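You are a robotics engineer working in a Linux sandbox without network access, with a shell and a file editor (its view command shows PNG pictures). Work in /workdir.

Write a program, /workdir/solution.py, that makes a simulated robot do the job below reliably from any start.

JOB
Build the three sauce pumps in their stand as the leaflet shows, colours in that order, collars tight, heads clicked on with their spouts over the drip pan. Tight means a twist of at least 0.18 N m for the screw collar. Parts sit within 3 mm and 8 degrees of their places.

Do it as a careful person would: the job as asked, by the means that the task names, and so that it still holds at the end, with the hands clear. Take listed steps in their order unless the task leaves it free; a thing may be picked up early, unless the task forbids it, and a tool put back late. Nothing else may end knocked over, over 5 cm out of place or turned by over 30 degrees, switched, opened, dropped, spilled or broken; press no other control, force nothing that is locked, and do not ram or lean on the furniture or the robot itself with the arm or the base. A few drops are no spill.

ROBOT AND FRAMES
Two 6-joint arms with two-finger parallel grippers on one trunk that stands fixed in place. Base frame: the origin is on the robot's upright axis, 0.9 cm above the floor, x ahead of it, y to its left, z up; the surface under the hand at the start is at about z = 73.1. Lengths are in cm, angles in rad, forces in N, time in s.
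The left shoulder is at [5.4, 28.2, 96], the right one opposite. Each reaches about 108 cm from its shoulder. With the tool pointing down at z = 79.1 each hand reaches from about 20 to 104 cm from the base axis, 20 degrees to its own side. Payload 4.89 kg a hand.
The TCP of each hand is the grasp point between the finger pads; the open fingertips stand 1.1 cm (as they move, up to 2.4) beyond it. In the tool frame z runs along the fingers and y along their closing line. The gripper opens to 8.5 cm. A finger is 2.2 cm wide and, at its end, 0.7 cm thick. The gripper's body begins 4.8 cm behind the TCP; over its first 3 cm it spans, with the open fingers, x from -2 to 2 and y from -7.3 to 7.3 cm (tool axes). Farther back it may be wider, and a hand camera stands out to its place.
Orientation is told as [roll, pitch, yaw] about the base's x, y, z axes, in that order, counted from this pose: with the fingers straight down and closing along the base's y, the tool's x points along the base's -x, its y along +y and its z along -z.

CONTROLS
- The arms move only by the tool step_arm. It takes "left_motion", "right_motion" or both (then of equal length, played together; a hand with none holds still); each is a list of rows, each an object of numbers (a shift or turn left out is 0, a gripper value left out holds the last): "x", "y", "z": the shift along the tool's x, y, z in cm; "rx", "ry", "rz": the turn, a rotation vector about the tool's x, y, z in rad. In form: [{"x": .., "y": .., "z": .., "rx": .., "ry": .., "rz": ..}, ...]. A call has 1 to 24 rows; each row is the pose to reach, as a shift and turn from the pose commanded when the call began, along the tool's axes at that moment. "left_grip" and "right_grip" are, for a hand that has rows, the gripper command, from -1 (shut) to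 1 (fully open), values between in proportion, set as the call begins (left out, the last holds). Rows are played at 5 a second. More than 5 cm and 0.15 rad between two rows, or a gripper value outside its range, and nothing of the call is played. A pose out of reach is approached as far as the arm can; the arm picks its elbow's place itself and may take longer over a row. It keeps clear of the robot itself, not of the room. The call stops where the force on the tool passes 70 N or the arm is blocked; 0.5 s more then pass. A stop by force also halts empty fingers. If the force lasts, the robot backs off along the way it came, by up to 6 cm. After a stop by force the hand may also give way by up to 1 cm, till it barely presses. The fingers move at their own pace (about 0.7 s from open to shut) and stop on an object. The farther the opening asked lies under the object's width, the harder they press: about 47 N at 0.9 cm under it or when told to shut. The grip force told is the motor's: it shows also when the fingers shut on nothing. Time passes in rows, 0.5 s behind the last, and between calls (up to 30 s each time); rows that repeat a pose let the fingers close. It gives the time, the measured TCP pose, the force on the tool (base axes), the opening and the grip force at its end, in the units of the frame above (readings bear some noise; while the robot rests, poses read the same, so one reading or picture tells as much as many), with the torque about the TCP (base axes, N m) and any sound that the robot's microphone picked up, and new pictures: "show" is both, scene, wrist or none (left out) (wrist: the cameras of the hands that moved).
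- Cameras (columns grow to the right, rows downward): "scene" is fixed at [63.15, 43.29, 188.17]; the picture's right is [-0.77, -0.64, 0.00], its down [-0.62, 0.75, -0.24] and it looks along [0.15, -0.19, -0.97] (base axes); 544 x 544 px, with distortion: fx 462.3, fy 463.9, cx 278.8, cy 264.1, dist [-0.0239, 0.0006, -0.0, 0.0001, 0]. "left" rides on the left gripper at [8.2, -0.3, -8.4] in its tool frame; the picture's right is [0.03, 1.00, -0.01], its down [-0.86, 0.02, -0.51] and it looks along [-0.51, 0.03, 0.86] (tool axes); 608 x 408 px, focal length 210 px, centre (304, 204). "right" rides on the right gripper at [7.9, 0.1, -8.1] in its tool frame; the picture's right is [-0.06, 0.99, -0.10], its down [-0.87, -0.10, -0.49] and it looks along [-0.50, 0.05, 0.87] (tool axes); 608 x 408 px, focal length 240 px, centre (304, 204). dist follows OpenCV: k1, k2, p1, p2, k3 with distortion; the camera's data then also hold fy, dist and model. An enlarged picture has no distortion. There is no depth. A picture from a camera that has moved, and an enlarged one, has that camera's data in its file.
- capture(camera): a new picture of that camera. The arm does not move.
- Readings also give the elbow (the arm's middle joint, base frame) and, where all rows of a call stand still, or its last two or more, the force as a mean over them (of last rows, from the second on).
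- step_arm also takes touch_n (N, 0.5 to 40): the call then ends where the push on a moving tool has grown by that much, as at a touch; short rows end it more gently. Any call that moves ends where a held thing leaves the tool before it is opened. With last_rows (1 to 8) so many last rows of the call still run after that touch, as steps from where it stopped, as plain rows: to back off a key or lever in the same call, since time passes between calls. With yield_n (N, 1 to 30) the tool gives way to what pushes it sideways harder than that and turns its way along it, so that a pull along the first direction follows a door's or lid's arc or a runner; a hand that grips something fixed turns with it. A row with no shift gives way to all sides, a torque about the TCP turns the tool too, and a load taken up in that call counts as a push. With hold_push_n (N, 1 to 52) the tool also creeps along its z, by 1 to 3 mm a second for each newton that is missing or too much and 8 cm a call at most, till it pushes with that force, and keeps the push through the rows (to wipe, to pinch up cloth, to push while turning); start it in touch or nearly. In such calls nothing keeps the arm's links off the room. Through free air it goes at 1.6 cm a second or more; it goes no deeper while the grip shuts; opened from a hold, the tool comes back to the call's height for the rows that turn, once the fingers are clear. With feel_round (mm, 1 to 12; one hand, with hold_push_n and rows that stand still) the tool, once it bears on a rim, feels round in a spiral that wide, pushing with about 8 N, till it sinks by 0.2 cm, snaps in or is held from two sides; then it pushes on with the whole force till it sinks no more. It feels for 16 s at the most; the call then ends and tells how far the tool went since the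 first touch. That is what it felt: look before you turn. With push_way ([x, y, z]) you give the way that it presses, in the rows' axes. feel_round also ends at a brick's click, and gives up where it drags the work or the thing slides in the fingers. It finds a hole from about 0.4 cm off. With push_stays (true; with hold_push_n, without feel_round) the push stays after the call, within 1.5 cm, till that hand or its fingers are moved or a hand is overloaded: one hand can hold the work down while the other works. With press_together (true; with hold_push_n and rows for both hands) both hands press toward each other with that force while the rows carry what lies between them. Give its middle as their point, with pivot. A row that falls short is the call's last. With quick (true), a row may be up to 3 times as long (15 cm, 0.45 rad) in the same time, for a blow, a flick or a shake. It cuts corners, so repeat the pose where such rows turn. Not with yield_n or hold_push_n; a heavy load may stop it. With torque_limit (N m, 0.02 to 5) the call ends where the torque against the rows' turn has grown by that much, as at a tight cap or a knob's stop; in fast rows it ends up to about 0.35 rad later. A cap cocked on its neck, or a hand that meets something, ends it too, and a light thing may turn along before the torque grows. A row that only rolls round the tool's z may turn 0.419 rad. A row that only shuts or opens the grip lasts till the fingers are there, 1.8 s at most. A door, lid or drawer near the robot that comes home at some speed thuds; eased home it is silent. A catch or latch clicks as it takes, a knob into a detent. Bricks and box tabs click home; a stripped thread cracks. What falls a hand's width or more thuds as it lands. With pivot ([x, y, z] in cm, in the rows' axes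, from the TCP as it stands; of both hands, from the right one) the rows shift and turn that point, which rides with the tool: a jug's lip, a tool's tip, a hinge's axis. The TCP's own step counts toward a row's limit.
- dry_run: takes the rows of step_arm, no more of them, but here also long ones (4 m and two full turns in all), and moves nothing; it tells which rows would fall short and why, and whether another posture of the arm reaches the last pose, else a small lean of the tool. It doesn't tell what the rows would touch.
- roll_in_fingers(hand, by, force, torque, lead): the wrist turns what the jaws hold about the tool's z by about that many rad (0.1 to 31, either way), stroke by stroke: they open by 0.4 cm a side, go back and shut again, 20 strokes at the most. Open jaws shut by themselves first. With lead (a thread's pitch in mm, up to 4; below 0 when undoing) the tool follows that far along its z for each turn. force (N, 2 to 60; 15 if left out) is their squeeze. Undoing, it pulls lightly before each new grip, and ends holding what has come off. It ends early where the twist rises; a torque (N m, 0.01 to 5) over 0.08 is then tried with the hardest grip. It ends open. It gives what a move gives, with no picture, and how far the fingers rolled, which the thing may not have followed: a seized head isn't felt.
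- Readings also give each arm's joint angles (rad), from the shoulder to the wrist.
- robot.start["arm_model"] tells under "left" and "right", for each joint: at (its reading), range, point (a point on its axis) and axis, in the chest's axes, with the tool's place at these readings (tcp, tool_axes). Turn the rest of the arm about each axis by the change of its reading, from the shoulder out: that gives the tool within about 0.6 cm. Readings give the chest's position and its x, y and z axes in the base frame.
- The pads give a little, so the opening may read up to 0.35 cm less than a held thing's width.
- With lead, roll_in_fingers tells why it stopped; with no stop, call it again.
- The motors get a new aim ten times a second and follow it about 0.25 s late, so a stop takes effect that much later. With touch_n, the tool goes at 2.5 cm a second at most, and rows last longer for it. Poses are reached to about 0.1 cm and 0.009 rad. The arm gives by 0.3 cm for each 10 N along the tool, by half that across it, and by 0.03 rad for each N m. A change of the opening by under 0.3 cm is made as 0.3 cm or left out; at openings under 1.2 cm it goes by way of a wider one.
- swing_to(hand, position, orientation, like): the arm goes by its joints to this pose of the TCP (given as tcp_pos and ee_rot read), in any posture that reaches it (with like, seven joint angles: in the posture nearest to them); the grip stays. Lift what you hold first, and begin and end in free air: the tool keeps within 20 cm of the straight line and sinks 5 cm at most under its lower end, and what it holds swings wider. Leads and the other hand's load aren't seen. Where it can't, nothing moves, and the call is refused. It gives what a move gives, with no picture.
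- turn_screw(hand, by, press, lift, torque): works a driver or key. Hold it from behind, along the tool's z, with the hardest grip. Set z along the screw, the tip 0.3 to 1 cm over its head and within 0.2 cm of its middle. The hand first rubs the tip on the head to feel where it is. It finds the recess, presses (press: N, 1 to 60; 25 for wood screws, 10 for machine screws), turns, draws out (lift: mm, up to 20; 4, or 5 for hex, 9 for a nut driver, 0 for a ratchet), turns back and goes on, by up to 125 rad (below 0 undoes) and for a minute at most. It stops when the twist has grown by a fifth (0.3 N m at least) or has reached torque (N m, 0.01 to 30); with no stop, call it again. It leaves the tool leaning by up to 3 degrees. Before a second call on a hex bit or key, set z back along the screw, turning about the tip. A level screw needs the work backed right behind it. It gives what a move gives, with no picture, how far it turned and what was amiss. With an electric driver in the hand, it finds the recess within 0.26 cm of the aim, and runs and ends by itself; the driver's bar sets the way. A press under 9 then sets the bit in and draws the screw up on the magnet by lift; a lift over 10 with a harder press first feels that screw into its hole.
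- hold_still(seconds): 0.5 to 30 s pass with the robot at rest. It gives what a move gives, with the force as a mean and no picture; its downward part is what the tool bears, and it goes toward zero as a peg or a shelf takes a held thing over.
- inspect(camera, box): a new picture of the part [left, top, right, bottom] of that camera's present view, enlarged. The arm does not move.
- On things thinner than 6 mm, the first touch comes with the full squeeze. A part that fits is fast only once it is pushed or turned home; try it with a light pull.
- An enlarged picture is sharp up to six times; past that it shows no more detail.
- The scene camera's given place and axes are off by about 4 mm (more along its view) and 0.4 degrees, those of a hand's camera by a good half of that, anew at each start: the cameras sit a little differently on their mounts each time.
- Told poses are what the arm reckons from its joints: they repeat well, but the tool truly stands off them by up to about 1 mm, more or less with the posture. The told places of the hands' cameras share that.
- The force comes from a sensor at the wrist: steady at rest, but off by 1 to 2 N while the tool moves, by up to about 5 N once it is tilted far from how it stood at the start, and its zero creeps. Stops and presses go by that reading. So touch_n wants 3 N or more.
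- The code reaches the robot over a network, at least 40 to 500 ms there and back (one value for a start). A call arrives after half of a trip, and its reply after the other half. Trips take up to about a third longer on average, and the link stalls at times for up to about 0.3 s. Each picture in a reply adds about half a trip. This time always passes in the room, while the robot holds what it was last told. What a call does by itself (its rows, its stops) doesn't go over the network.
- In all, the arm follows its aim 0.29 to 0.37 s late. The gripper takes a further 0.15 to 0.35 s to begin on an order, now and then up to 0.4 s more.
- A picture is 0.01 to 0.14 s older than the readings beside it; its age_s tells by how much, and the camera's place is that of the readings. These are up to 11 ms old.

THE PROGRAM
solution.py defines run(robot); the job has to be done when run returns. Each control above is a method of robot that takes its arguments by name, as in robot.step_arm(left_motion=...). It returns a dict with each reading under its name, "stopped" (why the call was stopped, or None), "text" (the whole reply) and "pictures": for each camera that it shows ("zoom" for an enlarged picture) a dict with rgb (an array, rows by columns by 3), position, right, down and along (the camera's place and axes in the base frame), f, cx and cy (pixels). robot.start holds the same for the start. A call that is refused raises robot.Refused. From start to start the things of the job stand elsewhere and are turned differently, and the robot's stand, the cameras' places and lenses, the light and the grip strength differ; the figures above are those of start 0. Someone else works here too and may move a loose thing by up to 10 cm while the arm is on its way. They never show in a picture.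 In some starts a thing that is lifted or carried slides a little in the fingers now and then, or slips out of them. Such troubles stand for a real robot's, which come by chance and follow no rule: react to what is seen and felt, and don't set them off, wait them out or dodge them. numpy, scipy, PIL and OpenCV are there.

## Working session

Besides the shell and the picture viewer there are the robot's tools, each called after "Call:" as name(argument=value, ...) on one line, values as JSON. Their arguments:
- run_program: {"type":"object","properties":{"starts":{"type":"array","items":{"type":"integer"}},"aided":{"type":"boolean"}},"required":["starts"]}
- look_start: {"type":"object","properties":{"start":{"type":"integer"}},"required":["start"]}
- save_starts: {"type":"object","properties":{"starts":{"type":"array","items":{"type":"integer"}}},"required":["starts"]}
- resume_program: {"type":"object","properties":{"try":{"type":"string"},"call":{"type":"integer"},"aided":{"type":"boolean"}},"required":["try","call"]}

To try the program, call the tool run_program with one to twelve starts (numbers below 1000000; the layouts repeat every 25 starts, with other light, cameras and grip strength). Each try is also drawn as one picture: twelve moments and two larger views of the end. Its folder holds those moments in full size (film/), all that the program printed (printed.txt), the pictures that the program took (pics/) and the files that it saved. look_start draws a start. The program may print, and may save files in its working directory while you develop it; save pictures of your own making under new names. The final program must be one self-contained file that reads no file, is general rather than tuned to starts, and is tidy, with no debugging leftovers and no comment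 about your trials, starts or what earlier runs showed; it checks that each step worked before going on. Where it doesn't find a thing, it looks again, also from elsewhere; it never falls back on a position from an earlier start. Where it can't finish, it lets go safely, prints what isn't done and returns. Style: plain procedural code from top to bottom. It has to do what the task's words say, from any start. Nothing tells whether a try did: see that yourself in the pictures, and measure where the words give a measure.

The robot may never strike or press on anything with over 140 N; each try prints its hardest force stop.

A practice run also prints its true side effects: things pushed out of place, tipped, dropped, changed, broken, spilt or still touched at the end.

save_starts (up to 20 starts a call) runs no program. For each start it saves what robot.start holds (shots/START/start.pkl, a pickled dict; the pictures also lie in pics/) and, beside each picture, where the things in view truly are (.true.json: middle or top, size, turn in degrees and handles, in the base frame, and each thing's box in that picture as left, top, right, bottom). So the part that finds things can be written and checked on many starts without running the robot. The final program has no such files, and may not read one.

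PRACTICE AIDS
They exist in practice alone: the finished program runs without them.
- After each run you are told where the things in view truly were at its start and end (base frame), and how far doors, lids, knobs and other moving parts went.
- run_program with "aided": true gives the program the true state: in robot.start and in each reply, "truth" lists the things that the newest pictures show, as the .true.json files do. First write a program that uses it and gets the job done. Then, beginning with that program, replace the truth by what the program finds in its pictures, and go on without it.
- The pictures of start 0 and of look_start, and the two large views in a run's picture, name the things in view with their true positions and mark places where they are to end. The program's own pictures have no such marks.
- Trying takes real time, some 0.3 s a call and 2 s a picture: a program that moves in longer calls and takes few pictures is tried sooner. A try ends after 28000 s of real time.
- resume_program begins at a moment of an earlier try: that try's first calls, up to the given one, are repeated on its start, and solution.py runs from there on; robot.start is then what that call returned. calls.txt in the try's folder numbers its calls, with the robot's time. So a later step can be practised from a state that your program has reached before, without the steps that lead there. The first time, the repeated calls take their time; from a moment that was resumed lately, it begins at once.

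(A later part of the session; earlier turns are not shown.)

```bash
cd /workdir && cat src/70_carry.py src/80_job.py src/x7.py src/z_log.py build.sh ov.py dev.py t2.py; ls runs
```

```text
# ----------------------------------------------------------------------------
# Picking up and putting down
# ----------------------------------------------------------------------------

EXTRA_MOVE = 4.0


def alike_poses(thing, pose):
    return pose @ turns(KINDS[thing.kind][2] or 24)


def cheapest(costs):
    return np.unravel_index(costs.argmin(), costs.shape)


def plan_move(world, thing, goals, goal_costs=0.0):
    """The hand and grip that bring a thing to a goal, or to a stop from which that can be done."""
    grips = grips_of(thing)
    tree = obstacles(without(world.things, thing))
    take = grip_costs(world, grips, [thing.pose], tree)
    leave = grip_costs(world, grips, goals, tree) + np.reshape(goal_costs, (-1, 1, 1))
    poses, onward = goals, leave
    if np.isfinite(take.min()) and (take + leave).min() > take.min() + leave.min() + EXTRA_MOVE:
        stops, stop_costs = free_poses(world, thing)
        at_stops = grip_costs(world, grips, stops, tree)
        for _ in range(2):
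            beyond = (at_stops + onward.min(axis=0)).min(axis=(1, 2)) + stop_costs + EXTRA_MOVE
            onward = np.concatenate([leave, at_stops + beyond[:, None, None]])
        poses = np.concatenate([goals, stops])
    if not np.isfinite((take + onward).min()):
        return None
    pose, hand, grip = cheapest(take + onward)
    return SimpleNamespace(hand=world.hands[hand], grip=grips[grip], goal=poses[pose],
                           final=pose < len(goals))


def settle(world, thing, pictures):
    """Bring the known pose of a standing thing up to date; tell whether it is still there."""
    before = thing.pose
    if match(world, thing, pictures, play=LOOSE if thing.kind in LEANING else ON_TABLE) > 0.36:
        return True
    thing.pose = before
    return False


LEANING = ("plate", "plunger", "barrel")


def pick(world, hand, thing, grip):
    """Look at a thing once more and lift it; tell whether the hand has it."""
    take_turn(world, hand)
    above = thing.pose @ grip.pose @ shift(z=-APPROACH)
    room = clearance(world, obstacles(world.things), hand, above[None], gripper_balls(OPEN))
    travel(world, hand, above, OPEN if np.min(room) > 0.5 else grip.opening)
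    if not settle(world, thing, [snap(hand, apply(thing.pose, thing.shape.corners * 1.2))]):
        return False
    tool = thing.pose @ grip.pose
    set_opening(hand, grip.opening)
    if not play(hand, between(hand, hand.aim, tool @ shift(z=-4)) + [tool] * 2, touch_n=6):
        move(hand, above)
        return False
    set_opening(hand, grip.width - 1.5)
    if abs(hand.opening - grip.width + 0.1) > 0.3 or hand.opening < 0.03:
        set_opening(hand, max(grip.opening, hand.opening + 1))
        move(hand, above)
        return False
    hand.load, hand.grip, hand.hold = thing, grip, inverse(hand.tool) @ thing.pose
    move(hand, shift(z=4) @ tool, 1.0)
    return True


def has_load(hand):
    return hand.load is not None and hand.opening > 0.6 * hand.grip.width - 0.08


def release(hand):
    """Open the fingers and draw back from what they held."""
    hand.load.pose = hand.tool @ hand.hold
    set_opening(hand, hand.grip.opening)
    hand.load = None
    move(hand, hand.aim @ shift(z=-APPROACH), 1.5)


def hover(world, hand, goal, height, beneath=()):
    """Hold the load over a goal and see how it sits in the fingers; give the picture."""
    load = hand.load
    travel(world, hand, raised(hand, shift(z=height) @ goal @ inverse(hand.hold), 0))
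    if not has_load(hand):
        raise RuntimeError(f"the {load.kind} slipped out of the fingers")
    load.pose = hand.tool @ hand.hold
    picture = snap(hand, np.concatenate([apply(load.pose, load.shape.corners), *beneath]))
    fit(load, [picture], play=IN_FINGERS, doubt=0.25, pivot=hand.tool)
    hand.hold = inverse(hand.tool) @ load.pose
    return picture


def put_down(world, hand, goal):
    """Set the load down on the table."""
    hover(world, hand, goal, 4)
    tool = goal @ inverse(hand.hold)
    move(hand, shift(z=0.6) @ tool, 0.5, touch_n=6)
    move(hand, shift(z=-0.05) @ tool, 0.15, touch_n=6)
    release(hand)


# ----------------------------------------------------------------------------
# The job
# ----------------------------------------------------------------------------

# The leaflet's steps: each kind's place in the stand (y, z) and how deep it goes in to get there.
STEPS = {"plate": (-0.06, 2.7, 1.5), "pan": (-4.46, 0.5, 1.05), "bottle": (3.55, 0.5, 4.5),
         "barrel": (3.55, 2.05, 9.55), "plunger": (3.55, 9.0, 4.0), "collar": (3.55, 10.1, 6.0),
         "head": (3.55, 15.0, 1.5)}


def place_of(world, kind, pump):
    y, z, _ = STEPS[kind]
    return all_of(world, "stand")[0].pose @ shift(*np.multiply((POCKETS[pump], y, z), world.scale))


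def building_site(world):
    """Where the stand should be, so that the fewest parts need to be moved twice."""
    stand = all_of(world, "stand")[0]
    others = without(world.things, stand)
    prints = [footprint(thing) for thing in others]
    takers = [np.isfinite(grip_costs(world, grips_of(thing), [thing.pose])[0]).any(axis=1)
              if thing.kind in STEPS else np.ones(2, bool) for thing in others]
    prices = np.array([{"plate": 30, "plunger": 30, "pan": 1.5}.get(thing.kind, 1)
                       if thing.kind in STEPS else 100 for thing in others])
    half = stand.shape.corners[:, :2].max(axis=0)
    tops = np.array([shift(x * world.scale, y * world.scale, z) @ DOWN
                     for x in POCKETS for y, z in ((3.55, 27), (-4, 14))])
    sites = [stand.pose] + [shift(x, y, world.table) @ spin(z=sign * math.pi / 2) for sign in SIGNS
                            for x in range(60, 92, 2) for y in range(-16, 40, 2)]
    costs = []
    for site in sites:
        builders = np.array([posture(hand, site @ tops).stretch.max() < 79.5 for hand in world.hands])
        room = np.array([(np.abs((points - site[:2, 3]) @ site[:2, :2]) - half).max(axis=1).min()
                         for points in prints])
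        margin = inside_table(world, apply(site, stand.shape.corners)[:, :2]).min()
        twice = np.maximum(ramp(room, 4, 2.5), ~(takers & builders).any(axis=1))
        costs.append(prices @ twice + 50 * (margin < -1) + ramp(margin, 5, -1)
                     + 0.1 * apart(site, stand.pose)[1] + 2 * (site is not stand.pose))
    return sites[np.argmin(costs)]


def shift_thing(world, thing, goals, goal_costs=0.0):
    for _ in range(4):
        plan = plan_move(world, thing, goals, goal_costs)
        if not plan:
            raise RuntimeError(f"the {thing.kind} can't be reached")
        if not pick(world, plan.hand, thing, plan.grip):
            find_again(world, thing, middle_of(thing))
        elif plan.final:
            return plan
        else:
            put_down(world, plan.hand, plan.goal)
    raise RuntimeError(f"the {thing.kind} could not be picked up")


def set_stand(world):
    """Clear a site that the arms reach, set the stand there and measure it with each hand."""
    stand = all_of(world, "stand")[0]
    site = building_site(world)
    if site is not stand.pose:
        ground = footprint(stand, site)
        for thing in without(world.things, stand):
            if cKDTree(ground).query(footprint(thing))[0].min() < 2.5:
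                plan = shift_thing(world, thing, *free_poses(world, thing, [ground]))
                put_down(world, plan.hand, plan.goal)
        put_down(world, shift_thing(world, stand, site[None]).hand, site)
    for hand in world.hands:
        pictures = []
        for distance in (34, 24, 30, 22):
            pictures.append(look_at(world, middle_of(stand) + 3 * UP, 12, distance, [hand], pictures))
        if measure_stand(world, stand, pictures, (0.02, 0.02, 0.02, 0.006, 0.006, 0.006)) < 0.3:
            raise RuntimeError("the stand is not where it was put")


def new_world(robot):
    hands = []
    for name, side in (("left", 1), ("right", -1)):
        hand = SimpleNamespace(robot=robot, name=name, side=side, load=None)
        note(hand, robot.start)
        shot = robot.capture(camera=name)["pictures"][name]
        axes = Rotation.from_matrix(np.transpose([shot["right"], shot["down"], shot["along"]]))
        hand.aim = hand.tool
        hand.mount = inverse(hand.tool) @ frame(axes.as_matrix(), shot["position"])
        hand.lens = make_picture(hand, shot)
        hands.append(hand)
    return SimpleNamespace(hands=hands, things=[], table=None, scale=0.96, border=None)


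def prepare(world):
    survey(world)
    world.border = ConvexHull(np.concatenate([footprint(thing) for thing in world.things])).equations
    world.order = read_leaflet(world)
    set_stand(world)

def run(robot):
    world=new_world(robot); prepare(world)
    h=world.hands[1]; move(h,h.aim); CHECK(world,'stand')

# ---- development harness: logging, overlays, checkpoints (never part of the final file) ----
import pickle, time, os, traceback
np.set_printoptions(suppress=True, linewidth=200, precision=2)
_D = SimpleNamespace(calls=0, clock=0, log=None, world=None, n=0, raw=[], depth=0)
def LOG(*a):
    print('%d@%.0f' % (_D.calls, _D.clock), *a, file=_D.log, flush=True)
def _p(T):
    return '%s t%.0f y%.0f' % (T[:3, 3].round(2), math.degrees(math.acos(min(1, abs(T[2, 2])))), math.degrees(yaw_of(T)))
def _nm(t): return getattr(t, 'kind', 'pads') + ((getattr(t, 'colour', None) or '')[:1].upper())
class _Robot:
    def __init__(s, r): s.r = r; s.start = r.start; s.Refused = r.Refused
    def __getattr__(s, n):
        def call(**k):
            r = getattr(s.r, n)(**k); _D.calls += 1; _D.clock = r.get('clock', _D.clock); _D.last = r
            if n not in ('capture', 'inspect'):
                ex = [l for l in r['text'].split('\n') if not l.startswith(('left_', 'right_', 'chest', 'clock', 'left joints', 'right joints'))]
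                h = k.get('hand') or ('left' if 'left_motion' in k else 'right')
                g = {a: b for a, b in k.items() if not a.endswith(('_motion', '_grip'))}
                if ex or r['stopped'] or set(g) - {'touch_n'}: LOG('   ~', g, r[h + '_tcp_pos'], 'F', r[h + '_contact_force'], 'M', r[h + '_ft_torque'], 'w', r[h + '_grip_width'], ' | '.join(ex))
            return r
        return call
def _wrap(name, after=None, before=None):
    f = globals().get(name)
    if not f: return
    def g(*a, **k):
        b = before(*a, **k) if before else None
        t0 = time.process_time(); r = f(*a, **k); _D.dt = time.process_time() - t0
        if after: after(r, b, *a, **k)
        return r
    globals()[name] = g
def _pic(r, b, hand, shot):
    r.call = _D.calls
    _D.raw.append(dict(call=_D.calls, hand=hand.name, tool=hand.tool, w=hand.opening, mount=hand.mount, **{k: shot[k] for k in ('f', 'cx', 'cy')}))
def _fit(r, b, thing, pictures, others=(), **k):
    if _D.depth: return
    d = apply(thing.pose, thing.shape.middle) - apply(b, thing.shape.middle)
    if k.get('pivot') is not None: d = d @ k['pivot'][:3, :3]
    LOG('  fit', _nm(thing), '%.2f' % r, 'd', d.round(2), '%.1fdeg' % math.degrees(apart(b, thing.pose)[1]), _p(thing.pose))
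    _D.raw.append(dict(fit=_nm(thing), calls=[p.call for p in pictures], pose=thing.pose, before=b, scale=thing.shape.scale, mount=pictures[0].hand.mount, share=r, held=k.get('pivot') is not None, others=[(o.kind, o.pose) for o in others if o is not thing]))
    pic = pictures[-1]
    if not hasattr(pic, 'drawn'): pic.drawn = (255 * (pic.rgb / 255.) ** .75).astype(np.uint8)
    v = edges_in_view(thing, pic, others)
    for (x, y), rim in zip(v.pixels, v.rim): cv2.circle(pic.drawn, (int(x * 16), int(y * 16)), 12, (0, 255, 0) if rim else (0, 160, 255), -1, cv2.LINE_AA, 4)
    cv2.imwrite('o%03d.jpg' % pic.call, pic.drawn[..., ::-1], [cv2.IMWRITE_JPEG_QUALITY, 80])
def _in(*a, **k): _D.depth += 1
def _searched(r, b, world, kind, pictures, *a, **k):
    s = [(_p(t.pose), round(match(world, t, pictures, play=FIXED, doubt=.03), 2)) for t in r[0]]; _D.depth -= 1
    LOG('search', kind, '%.0fs' % _D.dt, *s, '' if r[1] is None else ('doubt', r[1]))
def _table(r, b, world, *a): _D.depth -= 1; LOG('table', r, world.table, world.scale)
def _plan(r, b, world, thing, *a, **k):
    LOG('PLAN', _nm(thing), '%.0fs' % _D.dt, _p(thing.pose), *((r.hand.name, 'w%.1f' % r.grip.width, 'take', _p(thing.pose @ r.grip.pose), 'leave', _p(r.goal @ r.grip.pose), '' if r.final else 'VIA') if r else ['NONE']))
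def CHECK(world, tag):
    strip = lambda o, bad: {k: v for k, v in vars(o).items() if k not in bad}
    pickle.dump(dict(calls=_D.calls, world=strip(world, ('hands', 'things')), hands=[strip(h, ('robot', 'lens', 'reply')) for h in world.hands],
                     things=[dict(strip(t, ('shape',)), scale=t.shape.scale) for t in world.things]), open('c%03d.pkl' % _D.calls, 'wb'))
    LOG('== checkpoint', tag)
def RESTORE(robot, path):
    c = pickle.load(open(path, 'rb')); _D.calls = c['calls']; world = new_world(robot); vars(world).update(c['world'])
    for h, d in zip(world.hands, c['hands']): vars(h).update(d)
    for d in c['things']: world.things.append(SimpleNamespace(shape=sized(design(d['kind']), d.pop('scale')), **d))
    return world
_wrap('make_picture', _pic); _wrap('fit', _fit, lambda t, *a, **k: t.pose); _wrap('search', _searched, _in); _wrap('find_table', _table, _in); _wrap('plan_move', _plan)
_wrap('read_leaflet', lambda r, b, w: LOG('order', r)); _wrap('building_site', lambda r, b, w: LOG('site', _p(r)))
_wrap('measure_stand', lambda r, b, w, s, P, *a: LOG('stand', round(r, 2), 'table %.2f scale %.4f' % (w.table, w.scale), (P[0].hand.mount @ inverse(b))[:3, 3], turn_of(P[0].hand.mount @ inverse(b)) * 1e3), lambda w, s, P, *a: P[0].hand.mount)
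_wrap('pick', lambda r, b, w, h, t, g: LOG('picked', r, 'w %.2f/%.2f' % (h.opening, g.width), 'F', h.force))
_wrap('find_again', lambda r, b, w, t, *a: LOG('found again', _nm(t), _p(t.pose)), lambda w, t, *a: LOG('FIND AGAIN', _nm(t)))
_wrap('new_world', lambda r, b, *a: setattr(_D, 'world', r))
_run = run
def run(robot):
    _D.log = open('log.txt', 'w')
    try: _run(_Robot(robot))
    except Exception: LOG(traceback.format_exc()); print(traceback.format_exc()[-400:])
    finally: pickle.dump(_D.raw, open('raw.pkl', 'wb')); LOG('cpu %.0f' % time.process_time())
#!/bin/sh
# ./build.sh final | ./build.sh [extra dev file]
cd /workdir
if [ "$1" = final ]; then cat src/[0-9]*.py > solution.py; else cat src/[0-9]*.py $1 src/z_log.py > solution.py; fi
python3 -m py_compile solution.py && wc -l solution.py
# python3 ov.py run cols scale call... : montage of overlay (or raw) pictures by call number
import sys,os,glob,pickle,mont
def files(run):
    R=[r for r in pickle.load(open(f'/workdir/runs/{run}/raw.pkl','rb')) if 'call' in r]
    F=sorted(glob.glob(f'/workdir/runs/{run}/pics/*.png'),key=lambda f:int(os.path.basename(f).split('_')[0]))
    return {r['call']:(f,r) for r,f in zip(R,F[len(F)-len(R):])}
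if __name__=='__main__':
    out=[]
    for a in sys.argv[3:]:
        if '_' in a: run=a; F=files(run); continue
        o=f'runs/{run}/o{int(a.rstrip("r")):03d}.jpg'
        out.append(o if os.path.exists(o) and not a.endswith('r') else F[int(a.rstrip('r'))][0])
    mont.mont(out,'tmp/a.png',int(sys.argv[1]),float(sys.argv[2]))
# loads the sources for offline work
import pickle,glob,json,time,mont
for f in sorted(glob.glob('/workdir/src/[0-9]*.py')): exec(compile(open(f).read(),f,'exec'))
np.set_printoptions(suppress=True,linewidth=200)
def told(p): return frame(Rotation.from_matrix(np.stack([p['right'],p['down'],p['along']],1)).as_matrix(),p['position'])
def load(run,tags=None):
    P=pickle.load(open(f'/workdir/runs/{run}/pics.pkl','rb')); hands={}; out=[]
    for p in P:
        if p['hand']=='scene' or tags and p['tag'] not in tags: continue
        h=hands.setdefault(p['hand'],SimpleNamespace(name=p['hand'],mount=inverse(p['tool'])@told(p)))
        h.tool=p['tool']; h.opening=p['w']; q=make_picture(h,p); q.tag=p['tag']; q.w=p['w']; q.raw=p; out.append(q)
    return out,hands
def overlay(pic,things,others=(),k=1,gamma=1,r=10):
    im=(255*(pic.rgb/255.)**gamma).astype(np.uint8); im[pic.free==0]=im[pic.free==0]*0.7+(0,0,70)
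    im=cv2.resize(im,None,fx=k,fy=k,interpolation=cv2.INTER_CUBIC)
    for t in things:
        v=edges_in_view(t,pic,others)
        for (x,y),rim in zip((v.pixels+.5)*k-.5,v.rim): cv2.circle(im,(int(round(x*16)),int(round(y*16))),r,(0,255,0) if rim else (0,160,255),-1,cv2.LINE_AA,4)
    return im
# offline survey on the saved pictures
import dev,sys
from dev import *
from t1 import calibrate,truth,err
for k in map(int,sys.argv[1:]):
    P,H=load(f'008_start{k}'); calibrate(P); S=[q for q in P if q.tag=='survey']; T=truth(k)+[t for q in P for t in q.raw['truth']]
    st=[t for t in T if 'stand' in t['name']][0]
    world=SimpleNamespace(table=74,scale=0.96,things=[],hands=[])
    dev.sweep=lambda *a:S
    def fa(world,kind,count,pictures,area=BENCH):
        f,d=search(world,kind,pictures,count,area)
        if len(f)<count: print('   MISSING',kind,d if d is None else d.round(1),[t['centre'] for t in truth(k) if kind in t['name']])
        return f
    dev.find_all=fa; t0=time.time()
    try: survey(world)
    except Exception as e: print('ERR',repr(e))
    print(k,'%.0fs dz %.2f ds %.3f'%(time.time()-t0,world.table-st['foot_top_z'][0],world.scale-st['size'][0]/25),*['%s%s %.0f(%.1f)'%(t.kind[:3],(t.colour or ' ')[0].upper().strip(),100*match(world,t,S,play=FIXED,doubt=.05),err(t,T)) for t in world.things],flush=True)
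    pickle.dump([world.table,world.scale,[(t.kind,t.pose,t.colour) for t in world.things]],open(f'tmp/world{k}.pkl','wb'))
    cv2.imwrite(f'tmp/s{k}.png',np.vstack([overlay(S[i],world.things,world.things,r=6)[a:b] for i,a,b in((2,100,330),(4,30,290))])[...,::-1])
002_start1
003_start4
004_start4
005_start4
006_start12
006_start6
006_start8
007_start6
008_start0
008_start1
008_start10
008_start11
008_start2
008_start3
008_start4
008_start5
008_start6
008_start7
008_start8
008_start9
009_start6
010_start1
010_start4
010_start8
```

View /workdir/start0/pics/000_scene.png

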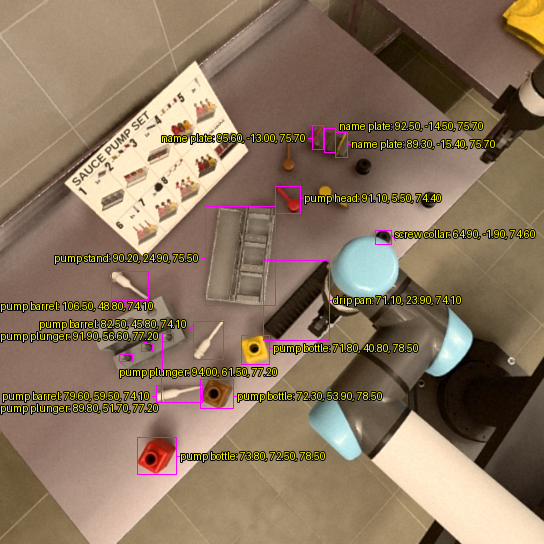

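```bash
cd /workdir && ls runs/010_start1 | head -80; cut -c1-260 runs/010_start1/log.txt; ls tmp | head -100 | tr '\n' ' '
```

```text
calls.txt
film
film.png
log.txt
o005.jpg
o008.jpg
o029.jpg
o032.jpg
o034.jpg
o040.jpg
o046.jpg
pics
printed.txt
raw.pkl
solution.py
5@4   fit pads 0.74 d [ 0. -0. -0.] 0.0deg [ 48.03  49.99 109.97] t0 y-180
8@8   fit pads 0.76 d [ 0.  0. -0.] 0.0deg [ 48.   -49.97 109.99] t0 y180
30@39 search stand 1s ('[91.88 26.01 73.39] t1 y-90', 0.58) 
30@39 stand 0.58 table 73.44 scale 0.9624 [-0.  0.  0.] [ 0.  0. -0.]
30@39 table True 73.44158095966117 0.9623858087231905
30@39 search leaflet 0s ('[104.86  30.47  73.41] t1 y-94', 0.66) 
30@39 search rack 0s ('[80.08 53.33 73.21] t0 y-122', 0.68) 
30@39 search bottle 0s ('[77.35 34.13 73.34] t0 y19', 0.78) ('[88.52 71.31 73.23] t0 y79', 0.73) ('[63.2  76.23 73.34] t0 y35', 0.68) 
30@39 search head 0s ('[94.35  2.66 73.55] t1 y-121', 0.75) ('[105.56  -7.08  73.53] t1 y-136', 0.74) ('[80.5   6.41 73.49] t0 y-37', 0.73) 
30@39 search collar 0s ('[66.11  3.17 73.47] t0 y-1', 0.8) ('[ 69.97 -14.22  73.49] t0 y0', 0.78) ('[ 88.98 -19.15  73.47] t0 y2', 0.75) 
30@39 search plate 0s ('[85.39 -5.4  74.04] t1 y72', 0.61) ('[91.55 -8.41 73.95] t1 y72', 0.55) ('[88.37 -7.28 73.94] t1 y71', 0.51) 
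30@39   fit block 0.51 d [0.15 0.89 0.  ] 0.1deg [88.59 -6.14 73.44] t0 y72
30@39 search barrel 0s ('[94.91 55.9  73.76] t83 y16', 0.62) ('[65.05 62.06 73.69] t83 y17', 0.62) ('[66.49 78.56 73.77] t83 y69', 0.57) 
32@73   fit leaflet 0.85 d [-0.1   0.16 -0.  ] 0.3deg [104.77  30.66  73.41] t1 y-94
32@73 order ['red', 'brown', 'yellow']
32@73 site [80.   24.   73.44] t0 y-90
32@73 PLAN bottleY 3s [77.35 34.13 73.34] t0 y19 left w5.2 take [77.33 34.15 82.06] t0 y-161 leave [74.   64.   82.16] t0 y-120 
34@80   fit bottleY 0.88 d [-0.05  0.12 -0.02] 0.2deg [77.31 34.25 73.32] t0 y19
38@90 picked True w 5.24/5.18 F [-1.1 -0.1 -0.8]
40@95   fit bottleY 0.80 d [-0.06 -0.01  0.13] 0.6deg [73.98 64.03 77.33] t1 y60
44@104 PLAN stand 0s [91.82 26.   73.44] t0 y-90 left w6.5 take [95.24 26.01 77.59] t0 y90 leave [83.42 24.   77.59] t0 y90 
46@109   fit stand 0.67 d [-0.    0.2  -0.05] 0.1deg [91.82 26.2  73.39] t0 y-90
50@121 picked True w 6.63/6.54 F [ -0.6  -1.1 -25.8]
51@123    ~ {} [83.19, 24.01, 81.65] F [-0.4, -0.9, 0.0] M [0.12, -0.06, 0.0] w 5.0 stopped in row 6 (left hand): the held thing left the tool; the commanded pose is now the measured one
51@123 Traceback (most recent call last):
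  File "solution.py", line 1406, in run
    try: _run(_Robot(robot))
         ~~~~^^^^^^^^^^^^^^^
  File "solution.py", line 1333, in run
    world=new_world(robot); prepare(world)
                            ~~~~~~~^^^^^^^
  File "solution.py", line 1330, in prepare
    set_stand(world)
    ~~~~~~~~~^^^^^^^
  File "solution.py", line 1303, in set_stand
    put_down(world, shift_thing(world, stand, site[None]).hand, site)
    ~~~~~~~~^^^^^^^^^^^^^^^^^^^^^^^^^^^^^^^^^^^^^^^^^^^^^^^^^^^^^^^^^
  File "solution.py", line 1231, in put_down
    hover(world, hand, goal, 4)
    ~~~~~^^^^^^^^^^^^^^^^^^^^^^
  File "solution.py", line 1219, in hover
    travel(world, hand, raised(hand, shift(z=height) @ goal @ inverse(hand.hold), 0))
    ~~~~~~^^^^^^^^^^^^^^^^^^^^^^^^^^^^^^^^^^^^^^^^^^^^^^^^^^^^^^^^^^^^^^^^^^^^^^^^^^^
  File "solution.py", line 931, in travel
    raise RuntimeError(f"the {hand.name} arm was stopped: {hand.reply['stopped']}")
RuntimeError: the left arm was stopped: stopped in row 6 (left hand): the held thing left the tool; the commanded pose is now the measured one

51@123 cpu 61
a.png b.png c.png m0.png m1.png o1 o2 s0.png s1.png s10.png s11.png s2.png s3.png s4.png s5.png s6.png s7.png s8.png s9.png standfit.pkl world0.pkl world1.pkl world10.pkl world11.pkl world2.pkl world3.pkl world4.pkl world5.pkl world6.pkl world7.pkl world8.pkl world9.pkl 
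```

```bash
cd /workdir && for k in 4 8; do echo "--- $k"; grep -v "search\|pads\|File\|\^\^\|^    [a-z]" runs/010_start$k/log.txt | cut -c1-240; done; cat runs/010_start1/calls.txt | tail -8 | cut -c1-200; ls runs/007_start6 runs/009_start6 runs/006_start6| head -40
```

```text
--- 4
30@37 stand 0.54 table 74.14 scale 0.9283 [ 0.  0. -0.] [ 0. -0. -0.]
30@37 table True 74.14374322869006 0.9282656299231462
34@75   fit block 0.39 d [-0.17 -0.06 -0.  ] 0.6deg [ 88.2  -13.62  74.14] t0 y114
61@160   fit leaflet 0.81 d [0.11 0.26 0.02] 0.4deg [100.78  32.84  73.85] t0 y-95
61@160 order ['brown', 'red', 'yellow']
61@160 site [74.    2.   74.14] t0 y90
61@160 PLAN pan 0s [66.21 25.35 74.14] t0 y96 left w4.9 take [66.21 25.35 76.82] t0 y96 leave [68.   28.   76.82] t0 y90 
63@166   fit pan 0.55 d [ 0.26 -0.32 -0.01] 0.0deg [66.47 25.02 74.13] t0 y96
67@176    ~ {} [66.46, 25.04, 80.79] F [0.5, -0.1, -0.5] M [0.02, 0.06, 0.0] w 3.31 stopped in row 6 (left hand): the held thing left the tool; the commanded pose is now the measured one
67@176 picked True w 3.31/4.86 F [ 0.5 -0.1 -0.5]
69@178   fit pan 0.10 d [ 0.07 -0.   -0.  ] 2.2deg [67.98 28.12 78.14] t2 y90
73@187 PLAN headY 2s [73.47  1.56 74.04] t0 y-26 left w2.9 take [73.47  1.55 77.15] t0 y104 leave [86.   10.   77.25] t0 y-170 
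75@191   fit headY 0.88 d [0.11 0.09 0.01] 1.2deg [73.58  1.65 74.04] t0 y-27
79@202 picked True w 3.00/2.88 F [ 0.  -0.4 -0.9]
81@205   fit headY 0.88 d [-0.    0.01  0.13] 0.1deg [86.05  9.99 78.04] t0 y60
85@213 PLAN collar 3s [73.04 10.73 73.99] t1 y1 left w3.9 take [73.06 10.76 76.74] t1 y151 leave [94.   40.   76.89] t0 y180 
87@218   fit collar 0.83 d [-0.07  0.01 -0.01] 0.4deg [72.98 10.73 73.98] t1 y2
91@229 picked True w 3.96/3.86 F [ 0.5  0.  -0.5]
93@233   fit collar 0.81 d [-0.05  0.03  0.14] 0.5deg [94.17 39.97 78.06] t1 y30
97@242 PLAN collar 2s [84.8   3.35 74.01] t0 y-3 right w3.9 take [84.56  2.99 76.7 ] t15 y-123 leave [89.55 -2.   76.83] t15 y180 
100@252   fit collar 0.84 d [-0.11 -0.24 -0.01] 0.1deg [84.69  3.11 74.  ] t0 y-3
104@262 picked True w 3.96/3.86 F [ 0.  -0.4  0.5]
106@265   fit collar 0.78 d [0.01 0.01 0.19] 0.6deg [90.09 -2.02 77.97] t1 y-60
110@273 PLAN collar 3s [64.5   6.73 74.03] t0 y1 left w3.9 take [64.51  6.73 76.78] t0 y121 leave [86.    4.   76.89] t0 y-180 
113@284   fit collar 0.85 d [-0.12  0.15 -0.01] 0.4deg [64.38  6.87 74.02] t0 y1
117@294 picked True w 3.89/3.86 F [ 0.2 -0.2 -1. ]
119@297   fit collar 0.82 d [-0.04 -0.01  0.18] 0.4deg [86.06  3.92 77.97] t0 y60
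123@305 PLAN stand 0s [82.78 28.44 74.14] t0 y105 left w6.3 take [79.6  27.58 78.22] t0 y105 leave [70.7   2.   78.22] t0 y90 
125@309   fit stand 0.60 d [ 0.14 -0.09 -0.04] 0.2deg [82.92 28.35 74.1 ] t0 y105
129@319    ~ {} [79.77, 27.46, 82.24] F [0.1, -0.3, -0.4] M [0.06, -0.01, 0.02] w 4.8 stopped in row 5 (left hand): the held thing left the tool; the commanded pose is now the measured one
129@319 picked True w 4.80/6.31 F [ 0.1 -0.3 -0.4]
131@323   fit stand 0.06 d [-0.13 -0.   -0.01] 1.8deg [74.03  1.84 78.22] t2 y90
144@355   fit stand 0.03 d [-0.03  0.1   0.14] 0.1deg [73.97  2.12 74.25] t0 y90
144@355 stand 0.03 table 74.25 scale 0.9225 [ 0. -0. -0.] [ 3.94 -1.33 -0.64]
144@355 Traceback (most recent call last):
RuntimeError: the stand is not where it was put

144@355 cpu 78
--- 8
30@47 stand 0.5 table 74.60 scale 0.9218 [-0. -0.  0.] [-0.  0.  0.]
30@47 table True 74.5955772641664 0.9217520222157318
30@47   fit block 0.47 d [-0.14  0.16 -0.  ] 0.9deg [ 91.77 -18.1   74.59] t0 y76
37@95   fit leaflet 0.11 d [ 0.43 -0.04  0.  ] 1.7deg [ 56.06 -56.28  74.41] t2 y-2
40@104   fit leaflet 0.09 d [-0.07 -0.06 -0.  ] 1.1deg [ 56.12 -56.34  74.41] t2 y-1
42@108   fit leaflet 0.08 d [-0.09  0.3  -0.  ] 0.6deg [ 55.97 -56.05  74.41] t2 y-1
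44@114   fit leaflet 0.08 d [-0.12 -0.26 -0.  ] 1.6deg [ 55.67 -56.29  74.41] t2 y-3
44@114 Traceback (most recent call last):
RuntimeError: the leaflet could not be read

44@114 cpu 58
44 103.8 s step_arm
45 109.1 s step_arm
46 109.2 s inspect
47 111.7 s step_arm
48 115.1 s step_arm
49 117.7 s step_arm
50 120.7 s step_arm
51 122.6 s step_arm
runs/006_start6:
calls.txt
film
film.png
pics
pics.pkl
printed.txt
solution.py

runs/007_start6:
calls.txt
film
film.png
log.txt
pics
printed.txt
solution.py

runs/009_start6:
calls.txt
film
film.png
pics
pics.pkl
printed.txt
solution.py
```

```bash
cd /workdir && python3 ov.py 1 1.6 010_start1 32r
```

```text
(no output)
```

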